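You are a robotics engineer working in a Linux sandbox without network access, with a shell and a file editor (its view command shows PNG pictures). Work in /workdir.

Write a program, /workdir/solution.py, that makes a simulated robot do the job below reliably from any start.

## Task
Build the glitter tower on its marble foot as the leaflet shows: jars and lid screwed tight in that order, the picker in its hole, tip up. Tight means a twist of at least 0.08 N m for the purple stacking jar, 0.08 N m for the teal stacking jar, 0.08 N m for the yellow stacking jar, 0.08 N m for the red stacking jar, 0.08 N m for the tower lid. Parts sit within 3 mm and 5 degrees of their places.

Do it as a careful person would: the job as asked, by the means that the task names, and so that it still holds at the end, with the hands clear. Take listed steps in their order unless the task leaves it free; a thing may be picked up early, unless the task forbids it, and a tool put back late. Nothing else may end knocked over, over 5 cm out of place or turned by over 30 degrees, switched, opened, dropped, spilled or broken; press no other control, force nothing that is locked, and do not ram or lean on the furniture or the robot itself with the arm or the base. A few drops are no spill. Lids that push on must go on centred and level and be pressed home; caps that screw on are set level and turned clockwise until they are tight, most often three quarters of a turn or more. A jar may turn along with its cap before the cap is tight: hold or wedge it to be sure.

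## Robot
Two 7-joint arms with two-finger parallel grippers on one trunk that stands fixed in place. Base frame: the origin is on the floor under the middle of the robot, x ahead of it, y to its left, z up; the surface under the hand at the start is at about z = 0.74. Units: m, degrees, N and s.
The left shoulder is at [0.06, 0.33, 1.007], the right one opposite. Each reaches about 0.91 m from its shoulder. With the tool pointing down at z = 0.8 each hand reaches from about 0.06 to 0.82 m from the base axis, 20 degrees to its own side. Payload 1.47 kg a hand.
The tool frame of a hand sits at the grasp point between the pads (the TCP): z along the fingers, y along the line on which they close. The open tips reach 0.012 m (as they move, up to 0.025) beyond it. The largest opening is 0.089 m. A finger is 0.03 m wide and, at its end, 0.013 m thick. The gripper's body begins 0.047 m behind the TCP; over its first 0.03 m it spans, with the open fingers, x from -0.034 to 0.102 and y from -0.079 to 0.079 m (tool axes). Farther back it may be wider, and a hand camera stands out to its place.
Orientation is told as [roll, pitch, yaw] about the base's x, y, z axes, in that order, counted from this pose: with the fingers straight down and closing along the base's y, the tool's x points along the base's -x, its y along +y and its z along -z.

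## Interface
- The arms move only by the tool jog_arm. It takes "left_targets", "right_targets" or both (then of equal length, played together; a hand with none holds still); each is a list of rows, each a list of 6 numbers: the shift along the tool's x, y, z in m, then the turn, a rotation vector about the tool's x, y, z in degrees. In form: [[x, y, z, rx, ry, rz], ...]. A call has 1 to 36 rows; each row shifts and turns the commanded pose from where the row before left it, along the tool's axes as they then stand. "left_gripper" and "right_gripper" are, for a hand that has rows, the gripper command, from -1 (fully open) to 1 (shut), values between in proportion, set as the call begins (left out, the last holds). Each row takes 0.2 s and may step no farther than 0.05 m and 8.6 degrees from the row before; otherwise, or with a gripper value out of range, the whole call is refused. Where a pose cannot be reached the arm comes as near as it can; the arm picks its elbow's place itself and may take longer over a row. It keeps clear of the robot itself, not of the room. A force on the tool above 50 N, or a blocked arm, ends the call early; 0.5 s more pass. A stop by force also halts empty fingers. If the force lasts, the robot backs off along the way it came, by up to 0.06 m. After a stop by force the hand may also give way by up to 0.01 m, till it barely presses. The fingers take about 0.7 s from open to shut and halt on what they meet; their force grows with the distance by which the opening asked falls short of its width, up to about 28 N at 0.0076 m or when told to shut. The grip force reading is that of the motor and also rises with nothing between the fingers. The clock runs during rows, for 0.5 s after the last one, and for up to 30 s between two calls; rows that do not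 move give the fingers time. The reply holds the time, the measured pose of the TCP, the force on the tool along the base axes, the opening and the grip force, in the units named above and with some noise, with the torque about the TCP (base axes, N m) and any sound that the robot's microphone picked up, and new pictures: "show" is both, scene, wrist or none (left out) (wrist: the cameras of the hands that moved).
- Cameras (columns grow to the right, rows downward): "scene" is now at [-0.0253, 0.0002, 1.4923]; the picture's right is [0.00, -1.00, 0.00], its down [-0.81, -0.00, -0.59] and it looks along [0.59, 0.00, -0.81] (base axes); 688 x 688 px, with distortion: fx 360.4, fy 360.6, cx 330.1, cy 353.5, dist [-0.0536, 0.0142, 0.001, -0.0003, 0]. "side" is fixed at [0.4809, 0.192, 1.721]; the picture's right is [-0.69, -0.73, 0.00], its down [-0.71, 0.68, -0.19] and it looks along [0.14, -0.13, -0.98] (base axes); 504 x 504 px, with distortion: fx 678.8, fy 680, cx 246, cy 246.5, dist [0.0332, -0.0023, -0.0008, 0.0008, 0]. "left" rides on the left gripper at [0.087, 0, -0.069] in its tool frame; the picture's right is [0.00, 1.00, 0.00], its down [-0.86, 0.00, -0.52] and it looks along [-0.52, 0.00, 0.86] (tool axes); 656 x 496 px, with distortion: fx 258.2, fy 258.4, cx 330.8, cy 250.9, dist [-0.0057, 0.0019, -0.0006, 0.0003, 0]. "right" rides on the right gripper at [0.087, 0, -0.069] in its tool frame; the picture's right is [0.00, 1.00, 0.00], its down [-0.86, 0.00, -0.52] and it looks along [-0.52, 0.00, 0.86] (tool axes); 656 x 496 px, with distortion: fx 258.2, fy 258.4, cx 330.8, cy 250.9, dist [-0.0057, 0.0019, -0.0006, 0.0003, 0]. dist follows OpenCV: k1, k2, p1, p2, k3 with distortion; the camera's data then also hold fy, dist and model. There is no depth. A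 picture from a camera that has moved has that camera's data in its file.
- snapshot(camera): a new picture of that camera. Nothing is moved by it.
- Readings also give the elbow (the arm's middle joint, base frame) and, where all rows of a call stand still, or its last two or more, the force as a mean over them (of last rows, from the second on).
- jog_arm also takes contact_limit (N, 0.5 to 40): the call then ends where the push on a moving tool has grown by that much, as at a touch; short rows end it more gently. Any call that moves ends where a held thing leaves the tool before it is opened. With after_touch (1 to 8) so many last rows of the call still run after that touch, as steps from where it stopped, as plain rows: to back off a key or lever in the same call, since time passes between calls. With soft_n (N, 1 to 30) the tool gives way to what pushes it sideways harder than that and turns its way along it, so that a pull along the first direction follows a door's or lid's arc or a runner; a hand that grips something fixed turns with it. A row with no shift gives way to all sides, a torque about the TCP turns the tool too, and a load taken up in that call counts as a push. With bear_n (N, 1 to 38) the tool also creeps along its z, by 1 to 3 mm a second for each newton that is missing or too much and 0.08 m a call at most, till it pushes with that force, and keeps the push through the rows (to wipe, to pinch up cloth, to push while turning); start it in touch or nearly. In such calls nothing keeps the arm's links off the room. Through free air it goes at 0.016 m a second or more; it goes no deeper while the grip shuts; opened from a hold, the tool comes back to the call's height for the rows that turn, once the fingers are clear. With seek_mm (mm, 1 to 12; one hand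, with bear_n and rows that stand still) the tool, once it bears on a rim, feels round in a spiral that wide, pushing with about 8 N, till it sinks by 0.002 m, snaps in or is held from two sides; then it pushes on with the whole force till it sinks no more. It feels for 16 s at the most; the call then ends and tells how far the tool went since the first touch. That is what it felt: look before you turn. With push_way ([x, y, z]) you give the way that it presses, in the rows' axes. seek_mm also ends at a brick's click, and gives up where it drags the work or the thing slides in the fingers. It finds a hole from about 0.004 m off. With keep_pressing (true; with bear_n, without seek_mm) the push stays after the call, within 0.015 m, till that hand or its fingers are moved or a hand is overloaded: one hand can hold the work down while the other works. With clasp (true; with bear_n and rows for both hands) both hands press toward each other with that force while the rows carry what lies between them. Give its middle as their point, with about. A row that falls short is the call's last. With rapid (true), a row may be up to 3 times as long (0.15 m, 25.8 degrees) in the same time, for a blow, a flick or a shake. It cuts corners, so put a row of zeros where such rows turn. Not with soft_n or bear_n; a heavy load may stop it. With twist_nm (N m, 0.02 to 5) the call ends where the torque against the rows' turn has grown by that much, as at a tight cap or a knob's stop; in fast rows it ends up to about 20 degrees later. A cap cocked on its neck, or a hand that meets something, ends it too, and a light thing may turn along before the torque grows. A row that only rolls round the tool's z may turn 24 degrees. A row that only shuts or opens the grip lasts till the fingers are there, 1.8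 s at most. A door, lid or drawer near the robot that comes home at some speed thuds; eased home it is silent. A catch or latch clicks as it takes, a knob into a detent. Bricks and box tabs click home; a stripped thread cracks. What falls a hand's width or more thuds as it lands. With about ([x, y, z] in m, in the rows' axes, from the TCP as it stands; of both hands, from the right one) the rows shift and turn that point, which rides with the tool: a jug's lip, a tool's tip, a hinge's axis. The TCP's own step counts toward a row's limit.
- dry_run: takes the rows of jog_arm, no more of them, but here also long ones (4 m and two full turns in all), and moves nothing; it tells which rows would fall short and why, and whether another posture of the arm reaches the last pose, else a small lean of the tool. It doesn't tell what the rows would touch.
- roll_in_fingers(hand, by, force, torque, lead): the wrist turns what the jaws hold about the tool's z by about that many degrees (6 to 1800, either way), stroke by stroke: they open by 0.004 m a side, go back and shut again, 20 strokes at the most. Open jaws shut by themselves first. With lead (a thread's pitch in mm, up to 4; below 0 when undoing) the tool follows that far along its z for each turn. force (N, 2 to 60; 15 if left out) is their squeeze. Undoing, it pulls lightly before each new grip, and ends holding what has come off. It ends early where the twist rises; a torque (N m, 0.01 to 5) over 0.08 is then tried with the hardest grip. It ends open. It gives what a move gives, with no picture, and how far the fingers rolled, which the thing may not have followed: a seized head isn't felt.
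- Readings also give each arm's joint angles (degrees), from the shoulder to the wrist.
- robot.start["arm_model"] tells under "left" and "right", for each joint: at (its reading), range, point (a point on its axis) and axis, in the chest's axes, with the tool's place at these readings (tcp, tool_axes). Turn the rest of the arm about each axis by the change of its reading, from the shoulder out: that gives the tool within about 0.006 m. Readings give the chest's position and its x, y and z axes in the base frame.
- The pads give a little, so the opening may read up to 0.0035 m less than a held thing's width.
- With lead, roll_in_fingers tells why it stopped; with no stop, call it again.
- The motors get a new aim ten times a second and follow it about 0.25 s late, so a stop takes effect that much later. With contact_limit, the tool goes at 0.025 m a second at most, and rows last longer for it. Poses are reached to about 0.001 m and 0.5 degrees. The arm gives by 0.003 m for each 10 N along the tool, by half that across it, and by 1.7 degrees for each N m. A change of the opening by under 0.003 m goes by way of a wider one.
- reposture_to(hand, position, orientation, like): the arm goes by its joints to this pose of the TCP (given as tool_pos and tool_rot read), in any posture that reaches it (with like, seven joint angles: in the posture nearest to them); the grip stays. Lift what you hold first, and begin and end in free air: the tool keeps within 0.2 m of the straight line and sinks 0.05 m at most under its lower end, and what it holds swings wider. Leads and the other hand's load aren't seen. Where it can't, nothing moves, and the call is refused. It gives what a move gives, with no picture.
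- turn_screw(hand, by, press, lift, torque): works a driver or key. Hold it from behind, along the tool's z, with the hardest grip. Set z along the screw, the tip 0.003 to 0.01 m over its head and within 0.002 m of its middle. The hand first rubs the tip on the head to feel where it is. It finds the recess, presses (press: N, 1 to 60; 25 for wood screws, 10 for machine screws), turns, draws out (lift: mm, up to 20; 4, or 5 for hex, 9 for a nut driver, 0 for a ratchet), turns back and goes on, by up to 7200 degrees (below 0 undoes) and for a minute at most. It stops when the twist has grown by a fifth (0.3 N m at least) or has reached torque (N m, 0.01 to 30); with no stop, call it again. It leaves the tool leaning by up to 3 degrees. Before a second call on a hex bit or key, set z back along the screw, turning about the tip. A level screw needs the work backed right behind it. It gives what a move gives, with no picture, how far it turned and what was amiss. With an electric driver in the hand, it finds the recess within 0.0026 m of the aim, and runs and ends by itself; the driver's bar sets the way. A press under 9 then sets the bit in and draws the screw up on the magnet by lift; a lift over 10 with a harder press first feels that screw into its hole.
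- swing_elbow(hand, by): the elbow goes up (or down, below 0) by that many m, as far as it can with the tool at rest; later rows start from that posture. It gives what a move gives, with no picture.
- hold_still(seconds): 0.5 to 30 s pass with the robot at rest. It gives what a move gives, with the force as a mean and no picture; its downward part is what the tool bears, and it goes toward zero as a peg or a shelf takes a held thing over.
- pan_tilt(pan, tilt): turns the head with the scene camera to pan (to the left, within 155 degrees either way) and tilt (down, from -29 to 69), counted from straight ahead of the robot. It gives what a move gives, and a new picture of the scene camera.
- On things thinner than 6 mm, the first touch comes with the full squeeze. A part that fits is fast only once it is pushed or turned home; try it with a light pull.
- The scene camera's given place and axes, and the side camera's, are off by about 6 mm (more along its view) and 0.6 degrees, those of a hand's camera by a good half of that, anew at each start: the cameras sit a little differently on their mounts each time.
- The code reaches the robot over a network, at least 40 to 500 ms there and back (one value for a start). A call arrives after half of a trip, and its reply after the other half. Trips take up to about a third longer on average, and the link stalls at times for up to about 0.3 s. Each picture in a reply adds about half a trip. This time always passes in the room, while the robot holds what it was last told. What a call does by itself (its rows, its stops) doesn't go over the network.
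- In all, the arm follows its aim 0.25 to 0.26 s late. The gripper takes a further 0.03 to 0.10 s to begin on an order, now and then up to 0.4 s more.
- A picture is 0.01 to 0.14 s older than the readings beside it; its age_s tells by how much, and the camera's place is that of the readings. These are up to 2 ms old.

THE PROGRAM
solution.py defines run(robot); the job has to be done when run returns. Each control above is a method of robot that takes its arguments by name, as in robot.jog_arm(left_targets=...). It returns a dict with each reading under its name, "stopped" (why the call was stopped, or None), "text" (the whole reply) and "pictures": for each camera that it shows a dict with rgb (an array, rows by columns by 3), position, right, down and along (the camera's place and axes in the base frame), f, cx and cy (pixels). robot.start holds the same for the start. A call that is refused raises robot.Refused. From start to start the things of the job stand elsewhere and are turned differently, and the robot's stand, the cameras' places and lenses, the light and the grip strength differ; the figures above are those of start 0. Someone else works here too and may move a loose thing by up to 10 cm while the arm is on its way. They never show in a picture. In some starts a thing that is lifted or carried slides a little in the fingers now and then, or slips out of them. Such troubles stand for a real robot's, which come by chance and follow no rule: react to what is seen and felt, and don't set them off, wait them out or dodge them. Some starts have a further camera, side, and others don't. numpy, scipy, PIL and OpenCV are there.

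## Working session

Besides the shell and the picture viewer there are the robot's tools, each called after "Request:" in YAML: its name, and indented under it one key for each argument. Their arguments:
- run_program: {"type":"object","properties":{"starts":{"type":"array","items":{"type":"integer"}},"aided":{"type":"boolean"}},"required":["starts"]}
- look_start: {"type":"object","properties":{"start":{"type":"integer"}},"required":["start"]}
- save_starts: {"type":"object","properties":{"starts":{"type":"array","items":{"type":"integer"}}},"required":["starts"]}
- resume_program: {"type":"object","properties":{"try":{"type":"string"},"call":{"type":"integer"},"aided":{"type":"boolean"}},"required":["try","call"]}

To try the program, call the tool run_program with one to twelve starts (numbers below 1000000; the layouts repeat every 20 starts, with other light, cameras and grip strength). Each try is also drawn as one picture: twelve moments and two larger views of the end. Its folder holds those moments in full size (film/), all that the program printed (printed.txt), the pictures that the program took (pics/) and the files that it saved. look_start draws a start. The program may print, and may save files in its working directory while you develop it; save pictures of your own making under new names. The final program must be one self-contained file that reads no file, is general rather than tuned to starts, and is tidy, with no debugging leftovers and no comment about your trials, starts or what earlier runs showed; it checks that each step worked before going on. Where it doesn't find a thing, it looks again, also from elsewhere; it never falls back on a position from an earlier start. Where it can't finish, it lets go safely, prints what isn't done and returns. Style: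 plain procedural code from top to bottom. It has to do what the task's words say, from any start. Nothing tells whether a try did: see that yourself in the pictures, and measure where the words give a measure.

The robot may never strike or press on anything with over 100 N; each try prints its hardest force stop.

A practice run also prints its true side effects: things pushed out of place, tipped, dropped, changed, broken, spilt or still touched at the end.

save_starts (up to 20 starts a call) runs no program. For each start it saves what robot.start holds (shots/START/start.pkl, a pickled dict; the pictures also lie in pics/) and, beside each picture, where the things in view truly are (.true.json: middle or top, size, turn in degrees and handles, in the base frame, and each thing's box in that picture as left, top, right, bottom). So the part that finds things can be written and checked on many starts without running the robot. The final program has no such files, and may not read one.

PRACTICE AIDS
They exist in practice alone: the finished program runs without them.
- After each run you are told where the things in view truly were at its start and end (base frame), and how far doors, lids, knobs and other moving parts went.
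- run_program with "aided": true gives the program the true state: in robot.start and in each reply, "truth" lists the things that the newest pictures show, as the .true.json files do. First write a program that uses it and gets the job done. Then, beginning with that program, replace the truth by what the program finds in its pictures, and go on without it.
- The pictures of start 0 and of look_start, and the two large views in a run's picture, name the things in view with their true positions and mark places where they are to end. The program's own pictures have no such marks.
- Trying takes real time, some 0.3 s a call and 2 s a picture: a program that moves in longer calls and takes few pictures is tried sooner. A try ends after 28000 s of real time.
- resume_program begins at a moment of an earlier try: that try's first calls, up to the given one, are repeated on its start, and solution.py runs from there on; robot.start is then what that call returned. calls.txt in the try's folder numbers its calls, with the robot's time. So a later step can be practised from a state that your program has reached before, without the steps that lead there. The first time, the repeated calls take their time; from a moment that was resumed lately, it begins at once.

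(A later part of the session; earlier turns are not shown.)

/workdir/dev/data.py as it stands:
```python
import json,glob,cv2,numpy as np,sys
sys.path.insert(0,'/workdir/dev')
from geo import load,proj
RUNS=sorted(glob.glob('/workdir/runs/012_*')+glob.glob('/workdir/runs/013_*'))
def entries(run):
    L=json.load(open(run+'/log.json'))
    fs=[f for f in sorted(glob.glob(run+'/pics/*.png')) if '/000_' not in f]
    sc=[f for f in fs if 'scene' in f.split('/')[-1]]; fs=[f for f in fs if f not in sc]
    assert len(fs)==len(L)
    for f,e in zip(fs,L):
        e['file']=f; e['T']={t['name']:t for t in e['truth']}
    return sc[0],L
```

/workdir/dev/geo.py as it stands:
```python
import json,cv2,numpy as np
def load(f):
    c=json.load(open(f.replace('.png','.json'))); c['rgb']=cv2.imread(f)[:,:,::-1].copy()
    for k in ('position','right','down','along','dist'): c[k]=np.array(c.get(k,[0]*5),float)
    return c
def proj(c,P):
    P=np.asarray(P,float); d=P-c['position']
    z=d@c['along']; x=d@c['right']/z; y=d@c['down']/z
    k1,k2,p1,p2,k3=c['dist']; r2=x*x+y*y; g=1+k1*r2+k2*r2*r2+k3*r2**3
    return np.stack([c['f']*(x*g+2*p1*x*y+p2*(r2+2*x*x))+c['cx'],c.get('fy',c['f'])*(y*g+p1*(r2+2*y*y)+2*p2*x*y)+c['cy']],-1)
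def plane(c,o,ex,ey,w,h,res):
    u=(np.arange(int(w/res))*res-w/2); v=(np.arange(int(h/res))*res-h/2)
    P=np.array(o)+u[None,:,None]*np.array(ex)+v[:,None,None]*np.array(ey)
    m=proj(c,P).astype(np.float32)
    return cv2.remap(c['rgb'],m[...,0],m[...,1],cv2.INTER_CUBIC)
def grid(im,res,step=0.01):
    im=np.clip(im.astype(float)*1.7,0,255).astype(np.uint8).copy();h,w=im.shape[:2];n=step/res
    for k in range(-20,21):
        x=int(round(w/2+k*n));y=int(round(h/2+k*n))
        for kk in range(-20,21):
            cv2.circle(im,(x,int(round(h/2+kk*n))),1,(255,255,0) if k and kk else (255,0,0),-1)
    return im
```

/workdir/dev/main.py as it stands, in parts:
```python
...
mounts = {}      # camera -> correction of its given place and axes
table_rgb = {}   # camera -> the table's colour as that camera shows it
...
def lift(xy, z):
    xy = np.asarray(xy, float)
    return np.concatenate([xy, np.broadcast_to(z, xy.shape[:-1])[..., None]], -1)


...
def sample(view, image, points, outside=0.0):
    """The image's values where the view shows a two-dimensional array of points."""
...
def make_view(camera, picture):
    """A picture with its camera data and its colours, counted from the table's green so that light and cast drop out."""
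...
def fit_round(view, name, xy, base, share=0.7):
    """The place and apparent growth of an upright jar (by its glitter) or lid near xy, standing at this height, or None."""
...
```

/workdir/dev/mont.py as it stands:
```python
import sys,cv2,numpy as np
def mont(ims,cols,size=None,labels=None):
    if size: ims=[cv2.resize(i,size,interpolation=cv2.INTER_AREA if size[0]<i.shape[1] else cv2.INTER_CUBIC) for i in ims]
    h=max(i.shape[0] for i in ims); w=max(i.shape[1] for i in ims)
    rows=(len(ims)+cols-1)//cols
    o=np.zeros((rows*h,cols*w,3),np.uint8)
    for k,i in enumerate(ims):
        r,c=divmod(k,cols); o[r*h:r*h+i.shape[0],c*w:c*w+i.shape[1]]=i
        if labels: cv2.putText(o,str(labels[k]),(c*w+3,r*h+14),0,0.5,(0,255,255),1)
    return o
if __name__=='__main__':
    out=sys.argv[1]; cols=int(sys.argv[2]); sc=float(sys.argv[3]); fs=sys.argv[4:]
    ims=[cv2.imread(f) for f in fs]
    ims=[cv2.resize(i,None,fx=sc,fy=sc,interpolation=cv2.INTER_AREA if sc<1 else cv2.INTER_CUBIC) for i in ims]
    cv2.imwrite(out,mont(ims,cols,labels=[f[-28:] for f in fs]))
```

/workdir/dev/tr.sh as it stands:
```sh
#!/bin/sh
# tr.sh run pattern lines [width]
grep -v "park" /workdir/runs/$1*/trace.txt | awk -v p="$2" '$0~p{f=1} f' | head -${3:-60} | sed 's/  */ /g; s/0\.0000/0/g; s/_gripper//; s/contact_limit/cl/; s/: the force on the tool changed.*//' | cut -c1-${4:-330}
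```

Request:
run_program:
  starts: [1,2]
  aided: true

```text
start 1: the program ran to its end; ended at 155 s after 98 calls; force stops 0; side effects: gt black is still touched; picture: runs/018_start1/film.png
truly, at the start (base frame, m): marble foot middle [0.651, 0.267, 0.751], turned -94.0 degrees; black stacking jar middle [0.628, 0.108, 0.756], turned -130.0 degrees; gem picker middle [0.574, -0.018, 0.758], turned -135.0 degrees; purple stacking jar middle [0.804, 0.311, 0.756], turned 145.0 degrees; teal stacking jar middle [0.66, 0.029, 0.756], turned -38.0 degrees; yellow stacking jar middle [0.832, 0.212, 0.756], turned 3.0 degrees; red stacking jar middle [0.442, 0.024, 0.756], turned 85.0 degrees; tower lid middle [0.514, 0.181, 0.747], turned -93.0 degrees; picker rest middle [0.567, -0.011, 0.749], turned -135.0 degrees; glitter tower leaflet middle [0.814, -0.101, 0.873], turned -118.0 degrees
truly, at the end (base frame, m): marble foot middle [0.649, 0.267, 0.751], turned -93.0 degrees; black stacking jar middle [0.65, 0.287, 0.769], turned -106.0 degrees; gem picker middle [0.574, -0.018, 0.758], turned -135.0 degrees; purple stacking jar middle [0.735, 0.394, 0.756], turned 151.0 degrees; teal stacking jar middle [0.66, 0.029, 0.756], turned -38.0 degrees; yellow stacking jar middle [0.71, 0.14, 0.756], turned -4.0 degrees; red stacking jar middle [0.442, 0.024, 0.756], turned 85.0 degrees; tower lid middle [0.514, 0.181, 0.747], turned -93.0 degrees; tiger nail tip middle [0.875, 0.411, 0.771], turned -135.0 degrees; picker rest middle [0.567, -0.011, 0.749], turned -135.0 degrees; tip holder middle [0.925, 0.461, 0.75], turned -135.0 degrees; glitter tower leaflet middle [0.814, -0.101, 0.873], turned -118.0 degrees
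Not done: the black part could not be set on
cpu 208 26 built 0

start 2: the program ran to its end; ended at 436 s after 234 calls; force stops 0; side effects: none; picture: runs/018_start2/film.png
truly, at the start (base frame, m): marble foot middle [0.583, -0.011, 0.751], turned -171.0 degrees; black stacking jar middle [0.405, 0.012, 0.756], turned -11.0 degrees; gem picker middle [0.436, -0.172, 0.758], turned -143.0 degrees; purple stacking jar middle [0.645, 0.106, 0.756], turned -44.0 degrees; teal stacking jar middle [0.565, -0.168, 0.756], turned 34.0 degrees; yellow stacking jar middle [0.518, 0.146, 0.756], turned 74.0 degrees; red stacking jar middle [0.651, -0.138, 0.756], turned -95.0 degrees; tower lid middle [0.708, 0.147, 0.747], turned -173.0 degrees; picker rest middle [0.43, -0.164, 0.749], turned -143.0 degrees
truly, at the end (base frame, m): marble foot middle [0.586, -0.013, 0.751], turned -171.0 degrees; black stacking jar middle [0.561, -0.059, 0.782], turned -40.0 degrees; gem picker middle [0.546, -0.036, 0.819], turned -171.0 degrees; purple stacking jar middle [0.561, -0.084, 0.777], turned 9.0 degrees; teal stacking jar middle [0.561, -0.11, 0.772], turned -44.0 degrees; yellow stacking jar middle [0.56, -0.136, 0.766], turned -117.0 degrees; red stacking jar middle [0.56, -0.162, 0.761], turned 66.0 degrees; tower lid middle [0.673, 0.068, 0.747], turned -94.0 degrees
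cpu 581 34 built 6
```

```bash
cd /workdir; dev/tr.sh 018_start1 "> take left black" 44 200
```

```text
 102.1 #59 > take left black [0.6277 0.1080 0.7750 0 0 154]
 102.1 #60 jog_ l n5 [0.6278,0.1089,0.8502] r[-0.1,0.2,153.5] F[0.5,0.2,-0.1] T[0.03,0.01,-0.05] w0.0576 g0.1 q[31,34,-12,90,8,56,-10] {'left': -0.3}
 104.7 #61 jog_ l n2 [0.6284,0.1085,0.8206] r[-0.1,0.2,153.5] F[0.0,0.0,0.2] T[0.0,0.03,0.0] w0.0576 g0.1 q[31,36,-12,91,9,53,-10] 
 105.7 #62 snap {'camera': 'left'}
 105.7 #62 TRUE yellow stacking jar [0.71, 0.14, 0.756] 0 -4.0
 105.7 #62 = observe black[0.6279 0.1076 0] foot[0.6514 0.2638 5] picker[0.5319 0.0253 -0.7789] teal[0.6594 0.0300 -0] yellow[0.7094 0.1395 -0]
 105.7 #63 jog_ l n1 [0.6279,0.1083,0.8104] r[-0.1,0.2,153.5] F[0.3,0.5,0.6] T[0.0,0.01,-0.02] w0.0576 g0.1 q[31,37,-12,92,9,52,-10] 
 107.8 #64 snap {'camera': 'left'}
 107.8 #64 = fit_round {..} black [0.6279 0.1076 0.7750 0 0 154] 0.7400 -> ([0.6282 0.1076 -0],0.0003)
 107.8 #65 jog_ l n9 [0.6279,0.1074,0.7748] r[-0.1,0.2,153.5] F[0.5,-0.4,-0.6] T[0.0,-0.03,0.03] w0.0576 g0.1 q[30,41,-11,92,10,48,-11] {'cl': 6}
 110.5 #66 jog_ l n3 [0.6279,0.1074,0.7751] r[-0.1,0.2,153.5] F[0.0,-0.4,0.7] T[-0.01,-0.03,0.0] w0.0395 g27.7 q[30,41,-11,92,10,48,-11] {'left': 1.0}
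 111.9 #67 snap {'camera': 'left'}
 111.9 #67 TRUE black stacking jar [0.628, 0.107, 0.756] 0 -130.0
 111.9 #67 = fit_round {..} black [0.6279 0.1076 0.7750 0 0 154] 0.7400 0.5500 -> ([0.6286 0.1074 0],0.0003)
 111.9 #67 < take [0.0005 -0.0002 0.0351]
 111.9 #67 > set_on black [0.0005 -0.0002 0.0351]
 111.9 #68 jog_ l n3 [0.6279,0.1079,0.8501] r[-0.1,0.1,153.5] F[0.7,-0.5,-0.2] T[0.0,0.0,0.03] w0.0395 g27.9 q[31,34,-12,90,8,56,-10] 
 113.3 #69 jog_ l n6 [0.6534,0.2835,0.8502] r[0.0,-0.1,175.6] F[0.3,-0.4,-0.3] T[0.0,0.01,0.02] w0.0393 g27.9 q[21,32,-20,94,13,56,-8] 
 115.1 #70 jog_ l n1 [0.6524,0.2834,0.8476] r[0.0,-0.1,175.6] F[-0.2,0.7,-0.6] T[0.01,-0.02,0.0] w0.0393 g27.6 q[21,32,-20,95,13,55,-8] 
 116.0 #71 snap {'camera': 'left'}
 116.0 #71 TRUE black stacking jar [0.652, 0.283, 0.824] 0 -106.0
 116.0 #71 = fit_foot {..} [0.6514 0.2638 5] -> [0.6505 0.2671 5]
 116.0 #71 = find_axis {..} -> [0.6518 0.2871]
 116.0 #72 jog_ l n4 [0.6516,0.2861,0.8005] r[0.0,-0.1,175.6] F[0.4,-0.4,-0.1] T[0.01,0.03,-0.04] w0.0393 g28.0 q[20,36,-18,97,14,50,-9] 
 117.6 #73 jog_ l n13 [0.6521,0.2867,0.7919] r[0.0,-0.1,175.6] F[0.2,0.2,0.3] T[0.02,0.03,-0.01] w0.0393 g28.3 q[19,37,-18,97,14,48,-9] {'cl': 6} !! stopped in row 13 (left hand)
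 120.8 #74 jog_ l n2 [0.6511,0.2868,0.8493] r[0.0,-0.2,175.6] F[0.1,0.3,-1.1] T[0.01,0.0,0.01] w0.0393 g27.7 q[20,32,-19,95,12,55,-8] 
 121.8 #75 jog_ l n1 [0.6516,0.2869,0.8498] r[0.0,-0.1,175.6] F[1.0,0.4,-1.0] T[0.01,-0.02,0.01] w0.0393 g27.6 q[20,32,-19,95,12,55,-8] 
 122.5 #76 snap {'camera': 'left'}
 122.5 #76 TRUE marble foot [0.65, 0.267, 0.751] 0 -94.0
 122.5 #76 TRUE black stacking jar [0.652, 0.287, 0.827] 0 -106.0
 122.5 #76 = fit_foot {..} [0.6505 0.2671 5] -> [0.6503 0.2672 5]
 122.5 #76 = find_axis {..} -> [0.6515 0.2872]
 122.5 #77 jog_ l n5 [0.6508,0.2867,0.8009] r[0.0,-0.1,175.6] F[-0.2,0.3,-0.8] T[-0.03,0.01,0.01] w0.0393 g28.3 q[19,36,-18,97,14,49,-9] 
 124.4 #78 jog_ l n13 [0.6522,0.2867,0.7917] r[0.0,-0.1,175.6] F[-0.9,-0.5,0.6] T[0.0,0.02,-0.02] w0.0393 g28.3 q[19,37,-17,97,14,48,-9] {'cl': 6} !! stopped in row 12 (left hand)
 127.5 #79 jog_ l n2 [0.6505,0.2877,0.8496] r[0.0,-0.1,175.6] F[-0.1,0.0,0.1] T[0.05,-0.01,-0.01] w0.0393 g27.6 q[19,32,-18,95,12,55,-8] 
 128.6 #80 jog_ l n1 [0.6506,0.2877,0.8495] r[0.0,-0.1,175.6] F[0.1,-0.7,0.0] T[-0.01,0.0,0.04] w0.0393 g27.4 q[19,32,-18,95,12,55,-8] 
 129.4 #81 snap {'camera': 'left'}
 129.4 #81 TRUE black stacking jar [0.651, 0.288, 0.827] 0 -106.0
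 129.4 #81 = fit_foot {..} [0.6503 0.2672 5] -> [0.6504 0.2672 5]
 129.4 #81 = find_axis {..} -> [0.6515 0.2872]
 129.4 #82 jog_ l n5 [0.6513,0.2867,0.8001] r[0.0,-0.1,175.6] F[-0.1,0.5,-0.5] T[-0.02,0.01,-0.04] w0.0393 g27.6 q[18,36,-17,97,13,49,-8] 
 131.3 #83 jog_ l n13 [0.6518,0.2865,0.7919] r[0.0,0.0,175.6] F[0.5,-0.4,0.7] T[-0.02,0.0,-0.04] w0.0393 g27.7 q[18,37,-16,97,13,48,-8] {'cl': 6} !! stopped in row 13 (left hand)
 134.5 #84 jog_ l n2 [0.6512,0.2866,0.85] r[0.0,-0.1,175.6] F[-0.3,0.1,-0.8] T[0.03,-0.03,0.0] w0.0393 g27.7 q[19,32,-18,95,11,55,-7] 
 135.6 #85 jog_ l n1 [0.6513,0.2866,0.8499] r[0.0,-0.1,175.6] F[0.2,-0.8,-1.4] T[0.01,0.01,0.01] w0.0393 g27.4 q[19,32,-18,95,11,55,-7] 
```

View /workdir/runs/018_start2/film.png

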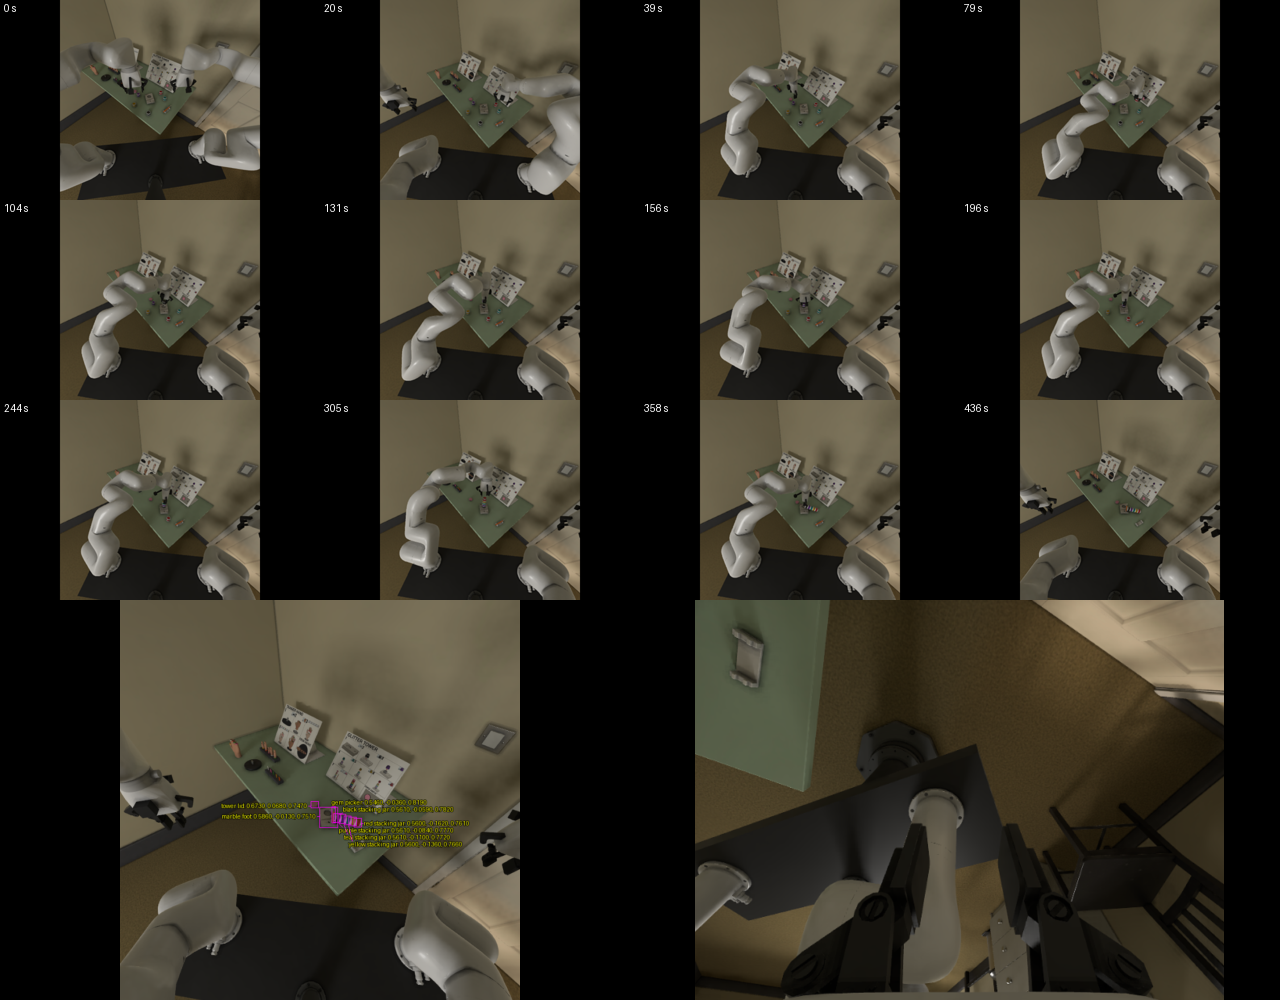

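```bash
cd /workdir; dev/tr.sh 018_start2 "> set_on purple" 300 215 | grep -E "bear_n': (20|6)|TRUE|set_on|find_axis|'cl': 3|take " | sed 's/the torque grew.*/TORQUE/; s/ q\[[^]]*\]//'
```

```text
 125.2 #69 > set_on purple [-0.0008 0.0004 0.0293]
 130.9 #73 TRUE purple stacking jar [0.604, -0.007, 0.851] 0 60.0
 130.9 #73 = find_axis {..} -> [0.6040 -0.0081]
 132.9 #75 jog_ l n10 [0.6033,-0.0074,0.813] r[0.2,0.0,-81.6] F[-0.8,-0.2,0.7] T[-0.01,0.03,-0.03] w0.0398 g26.8 {'cl': 3} !! stopped in row 7 (left hand)
 135.1 #75 < set_on [0.6040 -0.0081]
 135.1 #76 jog_ l n21 [0.6035,-0.0083,0.8106] r[-0.2,0.0,8.3] F[-2.1,0.8,4.7] T[0.05,0.11,0.03] w0.0398 g27.4 {'bear_n': 6, 'twist_nm': 0.11}
 149.3 #82 jog_ l n21 [0.6049,-0.0082,0.8088] r[0.3,-0.1,12.8] F[-0.6,1.6,-0.1] T[0.0,0.0,0.04] w0.0396 g27.7 {'bear_n': 20, 'twist_nm': 0.11} !! stopped in row 21 (left hand): the torque 
 158.7 #85 > take left teal [0.5641 -0.1678 0.7690 0 0 130]
 164.2 #89 TRUE marble foot [0.584, -0.011, 0.751] 0 -171.0
 164.2 #89 TRUE black stacking jar [0.604, -0.008, 0.769] 0 2.0
 164.2 #89 TRUE purple stacking jar [0.604, -0.008, 0.795] 0 -115.0
 171.1 #94 < take [0.0004 0.0003 0.0292]
 171.1 #94 > set_on teal [0.0004 0.0003 0.0292]
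 177.9 #99 TRUE teal stacking jar [0.606, -0.027, 0.876] 0 -179.0
 177.9 #99 = find_axis {..} -> [0.6038 -0.0089]
 179.5 #101 TRUE teal stacking jar [0.604, -0.01, 0.877] 0 -179.0
 179.5 #101 = find_axis {..} -> [0.6039 -0.0084]
 181.5 #103 jog_ l n11 [0.6035,-0.009,0.8393] r[0.1,-0.1,-83.2] F[-0.2,1.0,1.1] T[0.01,0.01,0.01] w0.0394 g27.5 {'cl': 3} !! stopped in row 8 (left hand)
 183.9 #103 < set_on [0.6039 -0.0084]
 183.9 #104 jog_ l n21 [0.6039,-0.0088,0.837] r[0.0,0.0,6.9] F[-1.1,0.8,5.3] T[0.05,0.12,-0.01] w0.0394 g27.4 {'bear_n': 6, 'twist_nm': 0.11}
 198.3 #110 jog_ l n21 [0.6047,-0.0095,0.8354] r[0.2,0.1,14.2] F[-2.2,0.5,1.7] T[-0.02,0.12,-0.05] w0.0395 g27.4 {'bear_n': 20, 'twist_nm': 0.11} !! stopped in row 21 (left hand): the torq
 207.8 #113 > take left yellow [0.5182 0.1448 0.7690 0 0 153]
 213.4 #117 TRUE black stacking jar [0.604, -0.009, 0.769] 0 4.0
 213.4 #117 TRUE purple stacking jar [0.604, -0.009, 0.795] 0 -115.0
 213.4 #117 TRUE teal stacking jar [0.604, -0.009, 0.821] 0 6.0
 220.3 #122 TRUE yellow stacking jar [0.517, 0.145, 0.756] 0 74.0
 220.3 #122 < take [0.0010 0 0.0289]
 220.3 #122 > set_on yellow [0.0010 0 0.0289]
 226.8 #126 TRUE yellow stacking jar [0.605, -0.026, 0.902] 0 -162.0
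 226.8 #126 = find_axis {..} -> [0.6039 -0.0094]
 228.3 #128 TRUE yellow stacking jar [0.604, -0.01, 0.902] 0 -162.0
 228.3 #128 = find_axis {..} -> [0.6039 -0.0094]
 230.3 #130 jog_ l n10 [0.6041,-0.0103,0.865] r[0.1,-0.1,-83.0] F[-0.1,0.2,1.0] T[0.04,-0.01,0.03] w0.0392 g27.6 {'cl': 3} !! stopped in row 7 (left hand)
 232.6 #130 < set_on [0.6039 -0.0094]
 232.6 #131 jog_ l n21 [0.6049,-0.0097,0.8627] r[0.3,0.2,6.9] F[-2.1,3.8,5.0] T[0.25,0.16,0.0] w0.0392 g27.6 {'bear_n': 6, 'twist_nm': 0.11}
 246.7 #137 jog_ l n21 [0.6039,-0.0101,0.8604] r[0.3,0.0,12.6] F[-0.7,0.9,1.0] T[0.05,0.08,0.0] w0.0392 g27.7 {'bear_n': 20, 'twist_nm': 0.11} !! stopped in row 21 (left hand): the torque g
 256.1 #140 > take left red [0.4598 -0.0605 0.7690 0 0 141]
 262.1 #144 TRUE marble foot [0.584, -0.012, 0.751] 0 -172.0
 262.1 #144 TRUE yellow stacking jar [0.604, -0.009, 0.848] 0 23.0
 268.7 #149 TRUE red stacking jar [0.46, -0.06, 0.756] 0 -120.0
 268.7 #149 < take [0.0008 0.0003 0.0292]
 268.7 #149 > set_on red [0.0008 0.0003 0.0292]
 275.0 #153 TRUE red stacking jar [0.605, -0.025, 0.929] 0 16.0
 275.0 #153 = find_axis {..} -> [0.6033 -0.0108]
 276.6 #155 TRUE red stacking jar [0.603, -0.012, 0.929] 0 16.0
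 276.6 #155 = find_axis {..} -> [0.6035 -0.0103]
 278.7 #157 jog_ l n11 [0.6034,-0.0102,0.8917] r[0.0,0.0,-83.1] F[0.3,-0.2,0.3] T[-0.01,-0.01,0.02] w0.0395 g27.6 {'cl': 3} !! stopped in row 6 (left hand)
 280.8 #157 < set_on [0.6035 -0.0103]
 280.8 #158 jog_ l n21 [0.6042,-0.0097,0.8892] r[0.0,-0.2,7.0] F[-0.2,1.6,6.1] T[0.13,0.15,-0.01] w0.0395 g27.5 {'bear_n': 6, 'twist_nm': 0.11}
 295.4 #164 jog_ l n21 [0.6041,-0.0101,0.8871] r[0.1,-0.1,10.8] F[-1.1,0.6,2.0] T[0.07,0.11,-0.01] w0.0397 g28.0 {'bear_n': 20, 'twist_nm': 0.11} !! stopped in row 21 (left hand): the torqu
 304.9 #167 > take left lid [0.7076 0.1460 0.7670 0 0 159]
 311.1 #171 TRUE black stacking jar [0.604, -0.009, 0.769] 0 1.0
 311.1 #171 TRUE purple stacking jar [0.604, -0.009, 0.795] 0 -117.0
 311.1 #171 TRUE teal stacking jar [0.604, -0.009, 0.821] 0 3.0
 311.1 #171 TRUE yellow stacking jar [0.604, -0.009, 0.848] 0 20.0
 311.1 #171 TRUE red stacking jar [0.604, -0.009, 0.874] 0 -161.0
 318.0 #176 TRUE tower lid [0.708, 0.148, 0.747] 0 -174.0
 318.0 #176 < take [-0.0003 0.0006 0.0276]
 318.0 #176 > set_on lid [-0.0003 0.0006 0.0276]
 324.9 #180 TRUE tower lid [0.606, -0.029, 0.946] 0 -56.0
 324.9 #180 = find_axis {..} -> [0.6034 -0.0107]
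 326.4 #182 TRUE tower lid [0.604, -0.014, 0.945] 0 -56.0
 326.4 #182 = find_axis {..} -> [0.6037 -0.0105]
 328.5 #184 jog_ l n11 [0.6037,-0.0103,0.9174] r[-0.2,-0.1,-82.9] F[-0.4,0.7,1.0] T[-0.01,-0.02,-0.01] w0.04 g27.5 {'cl': 3} !! stopped in row 7 (left hand)
 330.6 #184 < set_on [0.6037 -0.0105]
 330.6 #185 jog_ l n21 [0.6039,-0.0118,0.9171] r[-0.4,-0.2,6.9] F[-0.8,-0.9,6.0] T[-0.16,0.03,0.05] w0.04 g28.3 {'bear_n': 6, 'twist_nm': 0.11}
 346.3 #191 jog_ l n21 [0.604,-0.0104,0.8361] r[0.1,-0.2,7.5] F[0.0,0.8,0.9] T[-0.03,0.0,-0.04] w0.0 g22.5 {'bear_n': 20, 'twist_nm': 0.11}
 360.8 #197 jog_ l n21 [0.605,-0.0111,0.7773] r[0.1,-0.1,161.6] F[-2.4,-0.5,2.5] T[0.0,-0.01,-0.04] w0.0 g21.8 {'bear_n': 20, 'twist_nm': 0.11} !! stopped in row 12 (left hand): the torque g
 379.4 #206 TRUE marble foot [0.586, -0.013, 0.751] 0 -171.0
 379.4 #206 TRUE black stacking jar [0.561, -0.054, 0.783] 102 -42.0
 379.4 #206 TRUE purple stacking jar [0.56, -0.079, 0.777] 102 9.0
 379.4 #206 TRUE teal stacking jar [0.56, -0.105, 0.772] 102 -45.0
 379.4 #206 TRUE yellow stacking jar [0.559, -0.131, 0.767] 102 -115.0
 379.4 #206 TRUE red stacking jar [0.559, -0.156, 0.762] 102 67.0
 379.4 #206 TRUE tower lid [0.673, 0.068, 0.747] 0 -94.0
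 397.6 #214 TRUE gem picker [0.5, 0.005, 1.002] 45 0.0
 422.9 #226 TRUE black stacking jar [0.561, -0.055, 0.783] 102 -41.0
 422.9 #226 TRUE gem picker [0.545, -0.036, 0.851] 1 -171.0
 422.9 #226 TRUE purple stacking jar [0.56, -0.08, 0.777] 102 9.0
 422.9 #226 TRUE teal stacking jar [0.56, -0.106, 0.772] 102 -45.0
 422.9 #226 TRUE yellow stacking jar [0.56, -0.132, 0.767] 102 -116.0
 422.9 #226 TRUE red stacking jar [0.559, -0.158, 0.761] 102 67.0
 424.6 #228 TRUE black stacking jar [0.561, -0.059, 0.782] 101 -40.0
 424.6 #228 TRUE gem picker [0.546, -0.036, 0.825] 1 -171.0
 424.6 #228 TRUE purple stacking jar [0.561, -0.084, 0.777] 101 9.0
 424.6 #228 TRUE teal stacking jar [0.561, -0.11, 0.772] 101 -44.0
```

```bash
cd /workdir; dev/tr.sh 018_start2 "> take left lid" 48 190 | grep -v "TRUE.*jar" | sed 's/ q\[[^]]*\]//'; ls runs/018_start2/pics/*left.png | tail -12
```

```text
 304.9 #167 > take left lid [0.7076 0.1460 0.7670 0 0 159]
 304.9 #168 jog_ l n7 [0.6045,-0.0103,0.9441] r[-0.4,0.1,143.1] F[0.3,0.3,-0.3] T[0.03,0.01,0.03] w0.0585 g0.0 
 307.1 #169 jog_ l n7 [0.7082,0.1462,0.9445] r[0.1,0.0,158.8] F[0.0,0.9,-0.5] T[0.0,-0.03,-0.01] w0.0585 g0.0 {'left': -0.3}
 309.4 #170 jog_ l n5 [0.7081,0.1459,0.8113] r[-0.2,-0.1,159.1] F[-0.1,0.1,0.1] T[0.01,0.01,0.02] w0.0585 g0.2 
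 311.1 #171 snap {'camera': 'left'}
 311.1 #171 = observe lid[0.7083 0.1463 -0]
 311.1 #172 jog_ l n1 [0.7095,0.146,0.8017] r[-0.2,0.0,159.1] F[-0.1,0.4,-0.5] T[0.03,-0.02,-0.02] w0.0585 g0.1 
 313.4 #173 snap {'camera': 'left'}
 313.4 #173 = fit_round {..} lid [0.7083 0.1463 0.7670 0 0 159] 0.7400 -> ([0.7083 0.1464 -0],-0.0009)
 313.4 #174 jog_ l n9 [0.7097,0.1469,0.7674] r[-0.2,0.0,159.1] F[0.0,-0.4,0.2] T[-0.02,-0.02,0.01] w0.0585 g0.1 {'cl': 6}
 316.5 #175 jog_ l n3 [0.7096,0.1469,0.7676] r[-0.2,0.0,159.1] F[0.5,0.8,-0.1] T[-0.02,0.0,0.0] w0.04 g27.8 {'left': 1.0}
 318.0 #176 snap {'camera': 'left'}
 318.0 #176 TRUE tower lid [0.708, 0.148, 0.747] 0 -174.0
 318.0 #176 = fit_round {..} lid [0.7083 0.1463 0.7670 0 0 159] 0.7400 0.5500 -> ([0.7091 0.1465 -0],-0.0007)
 318.0 #176 < take [-0.0003 0.0006 0.0276]
 318.0 #176 > set_on lid [-0.0003 0.0006 0.0276]
 318.0 #176 = turning_range [0.6058 -0.0262] 0.9106 -> (276.8730,6.8730)
 318.0 #177 jog_ l n6 [0.7092,0.1462,0.9458] r[-0.2,0.0,159.1] F[0.7,-0.5,-0.1] T[0.01,0.02,0.02] w0.04 g27.4 
 320.6 #178 jog_ l n7 [0.7097,0.1454,0.9455] r[0.1,0.0,-65.9] F[0.1,0.7,1.5] T[-0.03,0.02,0.05] w0.04 g28.0 
 322.8 #179 jog_ l n7 [0.6055,-0.0269,0.9668] r[-0.1,-0.2,-83.0] F[-0.1,-0.4,-0.3] T[0.0,-0.01,-0.01] w0.04 g27.5 
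 324.9 #180 snap {'camera': 'left'}
 324.9 #180 TRUE tower lid [0.606, -0.029, 0.946] 0 -56.0
 324.9 #180 = fit_round {..} red [0.6058 -0.0262] 0.8570 0.5500 -> None
 324.9 #180 = fit_round {..} red [0.6040 -0.0100] 0.8570 -> ([0.6034 -0.0107 -0],0.0003)
 324.9 #180 = find_axis {..} -> [0.6034 -0.0107]
 324.9 #181 jog_ l n1 [0.603,-0.0117,0.9655] r[-0.2,-0.2,-83.0] F[-0.2,-0.3,-1.9] T[0.02,-0.03,0.01] w0.04 g28.0 
 326.4 #182 snap {'camera': 'left'}
 326.4 #182 TRUE tower lid [0.604, -0.014, 0.945] 0 -56.0
 326.4 #182 = fit_round {..} red [0.6058 -0.0262] 0.8570 0.5500 -> None
 326.4 #182 = fit_round {..} red [0.6040 -0.0100] 0.8570 -> ([0.6037 -0.0105 -0],0.0003)
 326.4 #182 = find_axis {..} -> [0.6037 -0.0105]
 326.4 #183 jog_ l n4 [0.6041,-0.0102,0.921] r[-0.1,-0.2,-82.9] F[-0.3,-0.2,-0.6] T[0.04,-0.02,-0.02] w0.04 g28.2 
 328.5 #184 jog_ l n11 [0.6037,-0.0103,0.9174] r[-0.2,-0.1,-82.9] F[-0.4,0.7,1.0] T[-0.01,-0.02,-0.01] w0.04 g27.5 {'cl': 3} !! stopped in row 7 (left hand)
 330.6 #184 < set_on [0.6037 -0.0105]
 330.6 #184 > screw_down [0.6037 -0.0105]
 330.6 #184 = turning_range [0.6037 -0.0105] 0.9174 -> (277.9412,7.9412)
 330.6 #185 jog_ l n21 [0.6039,-0.0118,0.9171] r[-0.4,-0.2,6.9] F[-0.8,-0.9,6.0] T[-0.16,0.03,0.05] w0.04 g28.3 {'bear_n': 6, 'twist_nm': 0.11}
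 336.4 #185 = turning_range [0.6037 -0.0105] 0.9171 -> (277.9412,7.9412)
 336.4 #186 jog_ l n4 [0.6037,-0.0111,0.9175] r[0.0,0.0,7.0] F[0.5,-0.1,1.2] T[-0.08,0.01,-0.03] w0.04 g28.5 {'bear_n': 1}
 338.0 #187 jog_ l n3 [0.6035,-0.0106,0.9167] r[0.0,0.0,7.0] F[-0.5,0.2,0.9] T[0.0,0.0,0.0] w0.0579 g0.0 {'left': -0.3}
 339.9 #188 jog_ l n14 [0.604,-0.0108,0.9167] r[-0.1,0.1,-82.0] F[0.2,0.1,0.7] T[-0.03,0.0,0.01] w0.0579 g0.1 
 343.6 #189 jog_ l n1 [0.604,-0.0105,0.9164] r[-0.1,0.1,-82.2] F[-0.2,-0.5,0.5] T[0.0,0.0,0.0] w0.0579 g0.0 
 344.5 #190 jog_ l n3 [0.604,-0.0105,0.9165] r[-0.1,0.1,-82.2] F[-0.7,0.1,-0.8] T[-0.04,0.03,0.03] w0.0 g22.9 {'left': 1.0}
runs/018_start2/pics/179_left.png
runs/018_start2/pics/184_left.png
runs/018_start2/pics/186_left.png
runs/018_start2/pics/204_left.png
runs/018_start2/pics/206_left.png
runs/018_start2/pics/209_left.png
runs/018_start2/pics/214_left.png
runs/018_start2/pics/216_left.png
runs/018_start2/pics/251_left.png
runs/018_start2/pics/259_left.png
runs/018_start2/pics/265_left.png
runs/018_start2/pics/267_left.png
```

```bash
cd /workdir/dev; cat > t14.py <<'E'
from data import *
import main as m,pickle
from mont import mont
R='/workdir/runs/018_start2/'
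S=pickle.load(open(sorted(glob.glob(R+'state_*.pkl'))[0],'rb')); m.mounts.update(S['mounts']); m.table_rgb.update(S['table_rgb'])
ims=[];lab=[]
for f,xy,base in [('204',[.708,.1478],.74),('206',[.708,.1478],.74),('209',[.708,.1478],.74),('216',[.6035,-.0137],.9655-.0276)]:
    p=load(R+'pics/'+f+'_left.png'); v=m.make_view('left',p); v0=dict(v); xy=np.array(xy)
    rgb=cv2.imread(R+'pics/'+f+'_left.png').astype(np.float32)
    H,W=rgb.shape[:2]; U,V=np.meshgrid(np.arange(W,dtype=np.float32),np.arange(H,dtype=np.float32))
    px=lambda P:np.stack([m.sample(v,U,P[None])[0],m.sample(v,V,P[None])[0]],-1)
    c=px(m.lift(xy[None],base+.007))[0].astype(int); r=70; k=4
    im=cv2.resize(np.clip(rgb[c[1]-r:c[1]+r,c[0]-r:c[0]+r]*1.5,0,255).astype(np.uint8),None,fx=k,fy=k,interpolation=cv2.INTER_CUBIC)
    for z,col in ((base+.014,(0,255,0)),(base,(255,0,0))):
        for q in px(m.lift(xy+m.CIRCLE*.02,z)): cv2.circle(im,tuple(((q-c+r+.5)*k).astype(int).tolist()),1,col,-1)
    ims.append(im); lab.append(f); print(f,m.fit_round(v,'lid',xy,base,0.3))
cv2.imwrite('/workdir/v/a.png',mont(ims,2,(560,560),lab))
E
python3 t14.py
```

```text
204 (array([ 7.08299698e-01,  1.46318720e-01, -1.72909293e-15]), np.float64(-0.0007825006780834958))
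206 (array([ 7.08314775e-01,  1.46375728e-01, -1.80051069e-15]), np.float64(-0.0008483544519311013))
209 (array([ 7.09182066e-01,  1.46532209e-01, -5.95728714e-16]), np.float64(-0.0006898349036025396))
216 (array([ 6.03226081e-01, -1.33633741e-02, -7.85963983e-16]), np.float64(-0.0009730386993342795))
```

View /workdir/v/a.png

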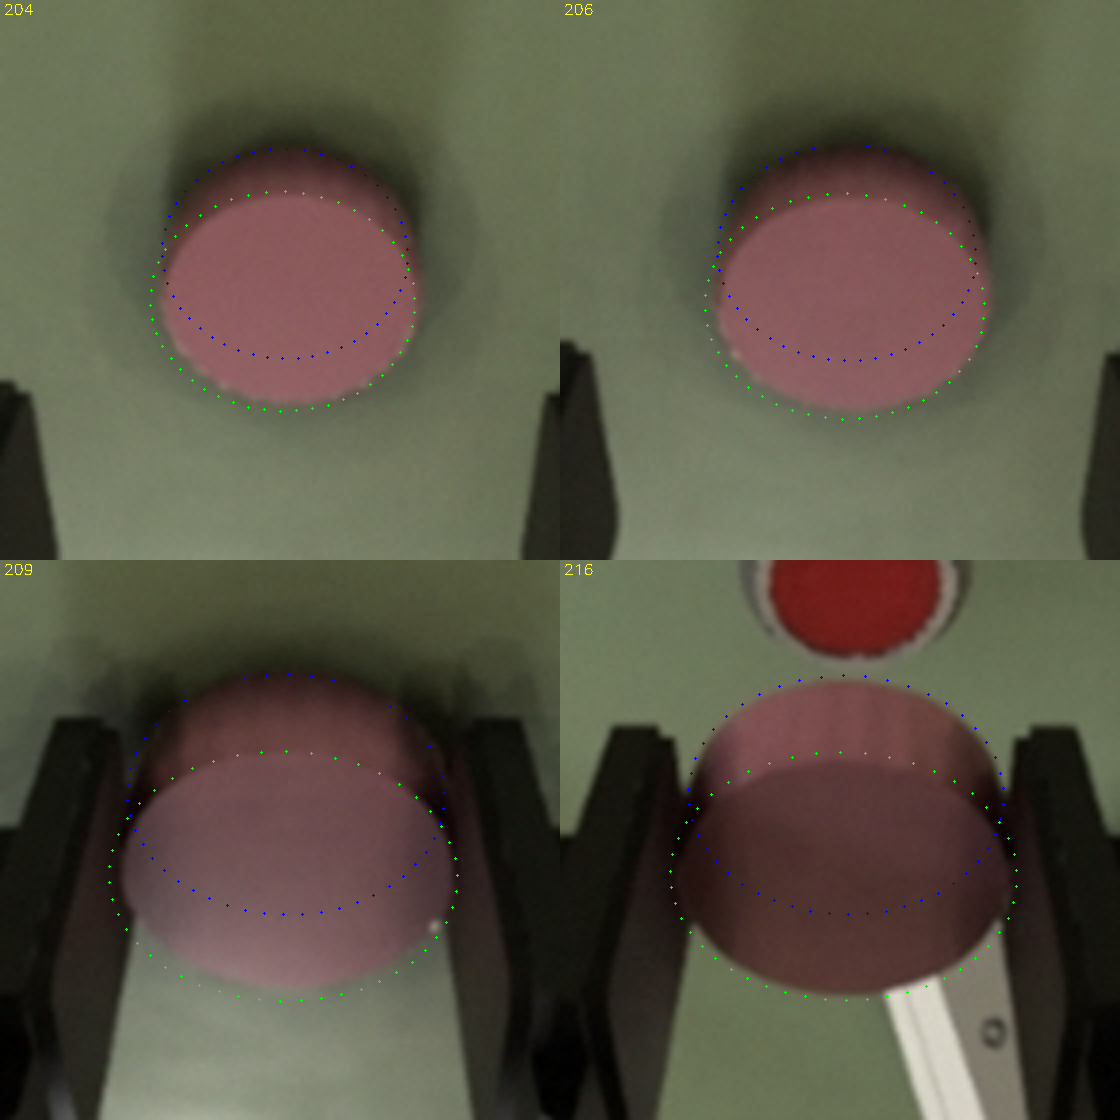

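```bash
cd /workdir; dev/tr.sh 018_start2 "> stand_picker" 60 180 | grep -v "TRUE.*\(jar\|lid\)" | sed 's/ T\[[^]]*\]//'; cd runs/018_start2/pics; python3 /workdir/dev/mont.py /workdir/v/a.png 3 0.9 $(ls *.png | tail -9)
```

```text
 369.8 #200 > stand_picker
 369.8 #201 jog_ l n2 [0.6048,-0.0104,0.9999] r[0.0,0.0,161.7] F[0.4,0.8,0.2] w0.0569 g0.0 q[25,37,13,60,-8,84,17] 
 370.9 #202 repo l n0 [0.2496,0.4499,1.0798] r[0.0,0.2,-160.1] F[0.4,-0.7,-0.2] w0.0569 g0.0 q[-31,-50,-1,138,0,92,-12] 
 373.7 #203 repo r n0 [0.4245,-0.1558,1.0202] r[-0.2,-0.1,-53.1] F[-0.4,-0.7,0.5] w0.0889 g0.1 q[24,-14,2,123,0,71,-102] 
 376.3 #204 jog_ r n3 [0.4246,-0.1576,0.9521] r[0.3,-0.1,-53.1] F[-0.6,0.3,1.1] w0.0294 g0.1 q[24,-12,2,132,0,59,-102] {'right': 0.33}
 377.7 #205 jog_ r n5 [0.4245,-0.157,0.8152] r[0.0,0.0,-53.1] F[0.7,-0.6,-0.1] w0.0294 g0.0 q[23,3,2,142,0,35,-101] 
 379.4 #206 snap {'camera': 'right'}
 379.4 #206 TRUE marble foot [0.586, -0.013, 0.751] 0 -171.0
 379.4 #206 = observe picker[0.4004 -0.1256 -0.9308]
 379.4 #207 jog_ r n10 [0.4248,-0.1562,0.7747] r[0.0,0.0,-53.2] F[-0.6,-0.6,0.1] w0.0294 g0.0 q[23,9,2,143,-1,28,-101] {'cl': 5}
 383.4 #208 jog_ r n3 [0.4248,-0.1562,0.7748] r[0.0,0.0,-53.2] F[-0.7,0.2,0.0] w0.0088 g28.1 q[23,9,2,143,-1,28,-101] {'right': 1.0}
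 385.1 #209 jog_ r n6 [0.4251,-0.1571,0.9517] r[0.0,0.0,-53.2] F[0.8,-0.1,-0.7] w0.0088 g28.1 q[23,-12,3,132,1,60,-102] 
 387.0 #210 jog_ r n6 [0.4992,-0.0196,1.0] r[0.0,0.0,-53.1] F[-0.3,0.3,0.3] w0.0088 g27.6 q[28,12,8,97,-2,71,-90] 
 389.0 #211 repo r n0 [0.5004,-0.02,1.0003] r[0.3,-44.8,89.8] F[0.6,-0.5,-0.1] w0.0088 g27.9 q[30,2,-8,120,55,54,80] 
 393.6 #212 jog_ l n3 [0.25,0.4499,1.08] r[0.0,0.1,-160.2] F[0.1,0.3,0.2] w0.0398 g0.0 q[-31,-50,-1,138,0,92,-12] {'left': 0.1}
 395.1 #213 repo l n0 [0.5013,0.0737,1.0704] r[44.7,-0.1,179.8] F[-0.1,-0.5,-0.2] w0.0398 g0.1 q[36,-5,-22,116,47,65,-5] 
 397.6 #214 snap {'camera': 'left'}
 397.6 #214 TRUE gem picker [0.5, 0.005, 1.002] 45 0.0
 397.6 #215 jog_ l n18 [0.5008,0.0245,1.0208] r[45.3,-0.1,179.9] F[-1.1,-0.2,0.6] w0.0398 g0.1 q[39,0,-18,118,53,56,-9] {'cl': 5}
 402.4 #216 jog_ l n3 [0.5008,0.0244,1.0207] r[45.3,0.0,-179.6] F[0.3,0.5,-0.2] w0.0089 g28.1 q[39,0,-18,119,53,56,-8] {'left': 1.0}
 404.2 #217 jog_ r n3 [0.5001,-0.0201,0.9998] r[0.2,-44.8,89.9] F[0.3,0.4,0.1] w0.0396 g0.1 q[30,2,-8,120,55,54,80] {'right': 0.1}
 405.9 #218 snap {'camera': 'right'}
 405.9 #219 jog_ r n2 [0.4994,-0.0626,1.0409] r[-0.1,-44.9,89.9] F[0.3,-0.4,-0.3] w0.0396 g0.1 q[27,-3,-11,119,50,61,82] 
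 407.5 #220 snap {'camera': 'right'}
 407.5 #221 snap {'camera': 'left'}
 407.5 #222 repo r n0 [0.2198,-0.4503,1.0799] r[-0.2,0.1,160.1] F[1.5,0.2,-1.0] w0.0396 g0.2 q[-35,-55,-1,140,-1,95,-16] 
 411.2 #223 jog_ l n9 [0.5009,0.0246,1.0294] r[0.3,0.3,-179.8] F[0.5,-0.1,0.4] w0.0089 g27.6 q[51,12,-18,93,4,76,32] 
 413.8 #224 jog_ l n33 [0.5448,-0.0363,1.0005] r[-0.1,0.1,9.2] F[0.2,-1.5,-0.1] w0.0089 g28.3 q[34,27,4,75,-2,78,-133] 
 421.1 #225 jog_ l n5 [0.545,-0.0361,0.8783] r[0.0,-0.3,9.3] F[0.5,-0.2,0.2] w0.0089 g27.7 q[35,31,2,89,-2,59,-133] 
 422.9 #226 snap {'camera': 'left'}
 422.9 #226 TRUE gem picker [0.545, -0.036, 0.851] 1 -171.0
 422.9 #226 = fit_foot {..} [0.5860 -0.0293 3] -> None
 422.9 #227 jog_ l n3 [0.5448,-0.0364,0.8521] r[0.0,-0.2,9.3] F[-0.4,0.2,-0.7] w0.0089 g28.2 q[35,33,2,91,-2,56,-132] 
 424.6 #228 snap {'camera': 'left'}
 424.6 #228 TRUE gem picker [0.546, -0.036, 0.825] 1 -171.0
 424.6 #229 jog_ l n25 [0.5451,-0.0363,0.8466] r[0.0,-0.2,9.3] F[0.2,-0.1,0.0] w0.0089 g27.6 q[35,33,3,91,-2,55,-132] {'cl': 4} !! stopped in row 8 (left hand)
 427.4 #230 jog_ l n3 [0.5451,-0.0363,0.8467] r[0.0,-0.2,9.3] F[-0.9,-0.2,0.3] w0.0295 g0.0 q[35,33,3,91,-2,55,-132] {'left': 0.33}
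 429.0 #231 jog_ l n3 [0.5453,-0.0355,0.9297] r[0.0,-0.2,9.3] F[-0.2,-0.2,0.4] w0.0295 g0.0 q[34,28,4,85,-2,67,-132] 
 430.5 #231 < stand_picker None
 430.5 #232 jog_ l n1 [0.5457,-0.0353,0.9524] r[0.0,-0.3,9.3] F[-0.6,0.7,-0.2] w0.0295 g0.1 q[34,28,4,82,-2,70,-132] 
 431.6 #233 jog_ l n2 [0.5457,-0.0354,0.9998] r[0.0,-0.2,9.3] F[0.4,0.0,-0.2] w0.0295 g0.1 q[34,27,4,75,-2,78,-132] 
 432.8 #234 repo l n0 [0.2497,0.4502,1.0798] r[0.0,0.0,-159.9] F[0.3,0.0,1.3] w0.0295 g0.0 q[-31,-50,-1,138,0,92,-12] 
```

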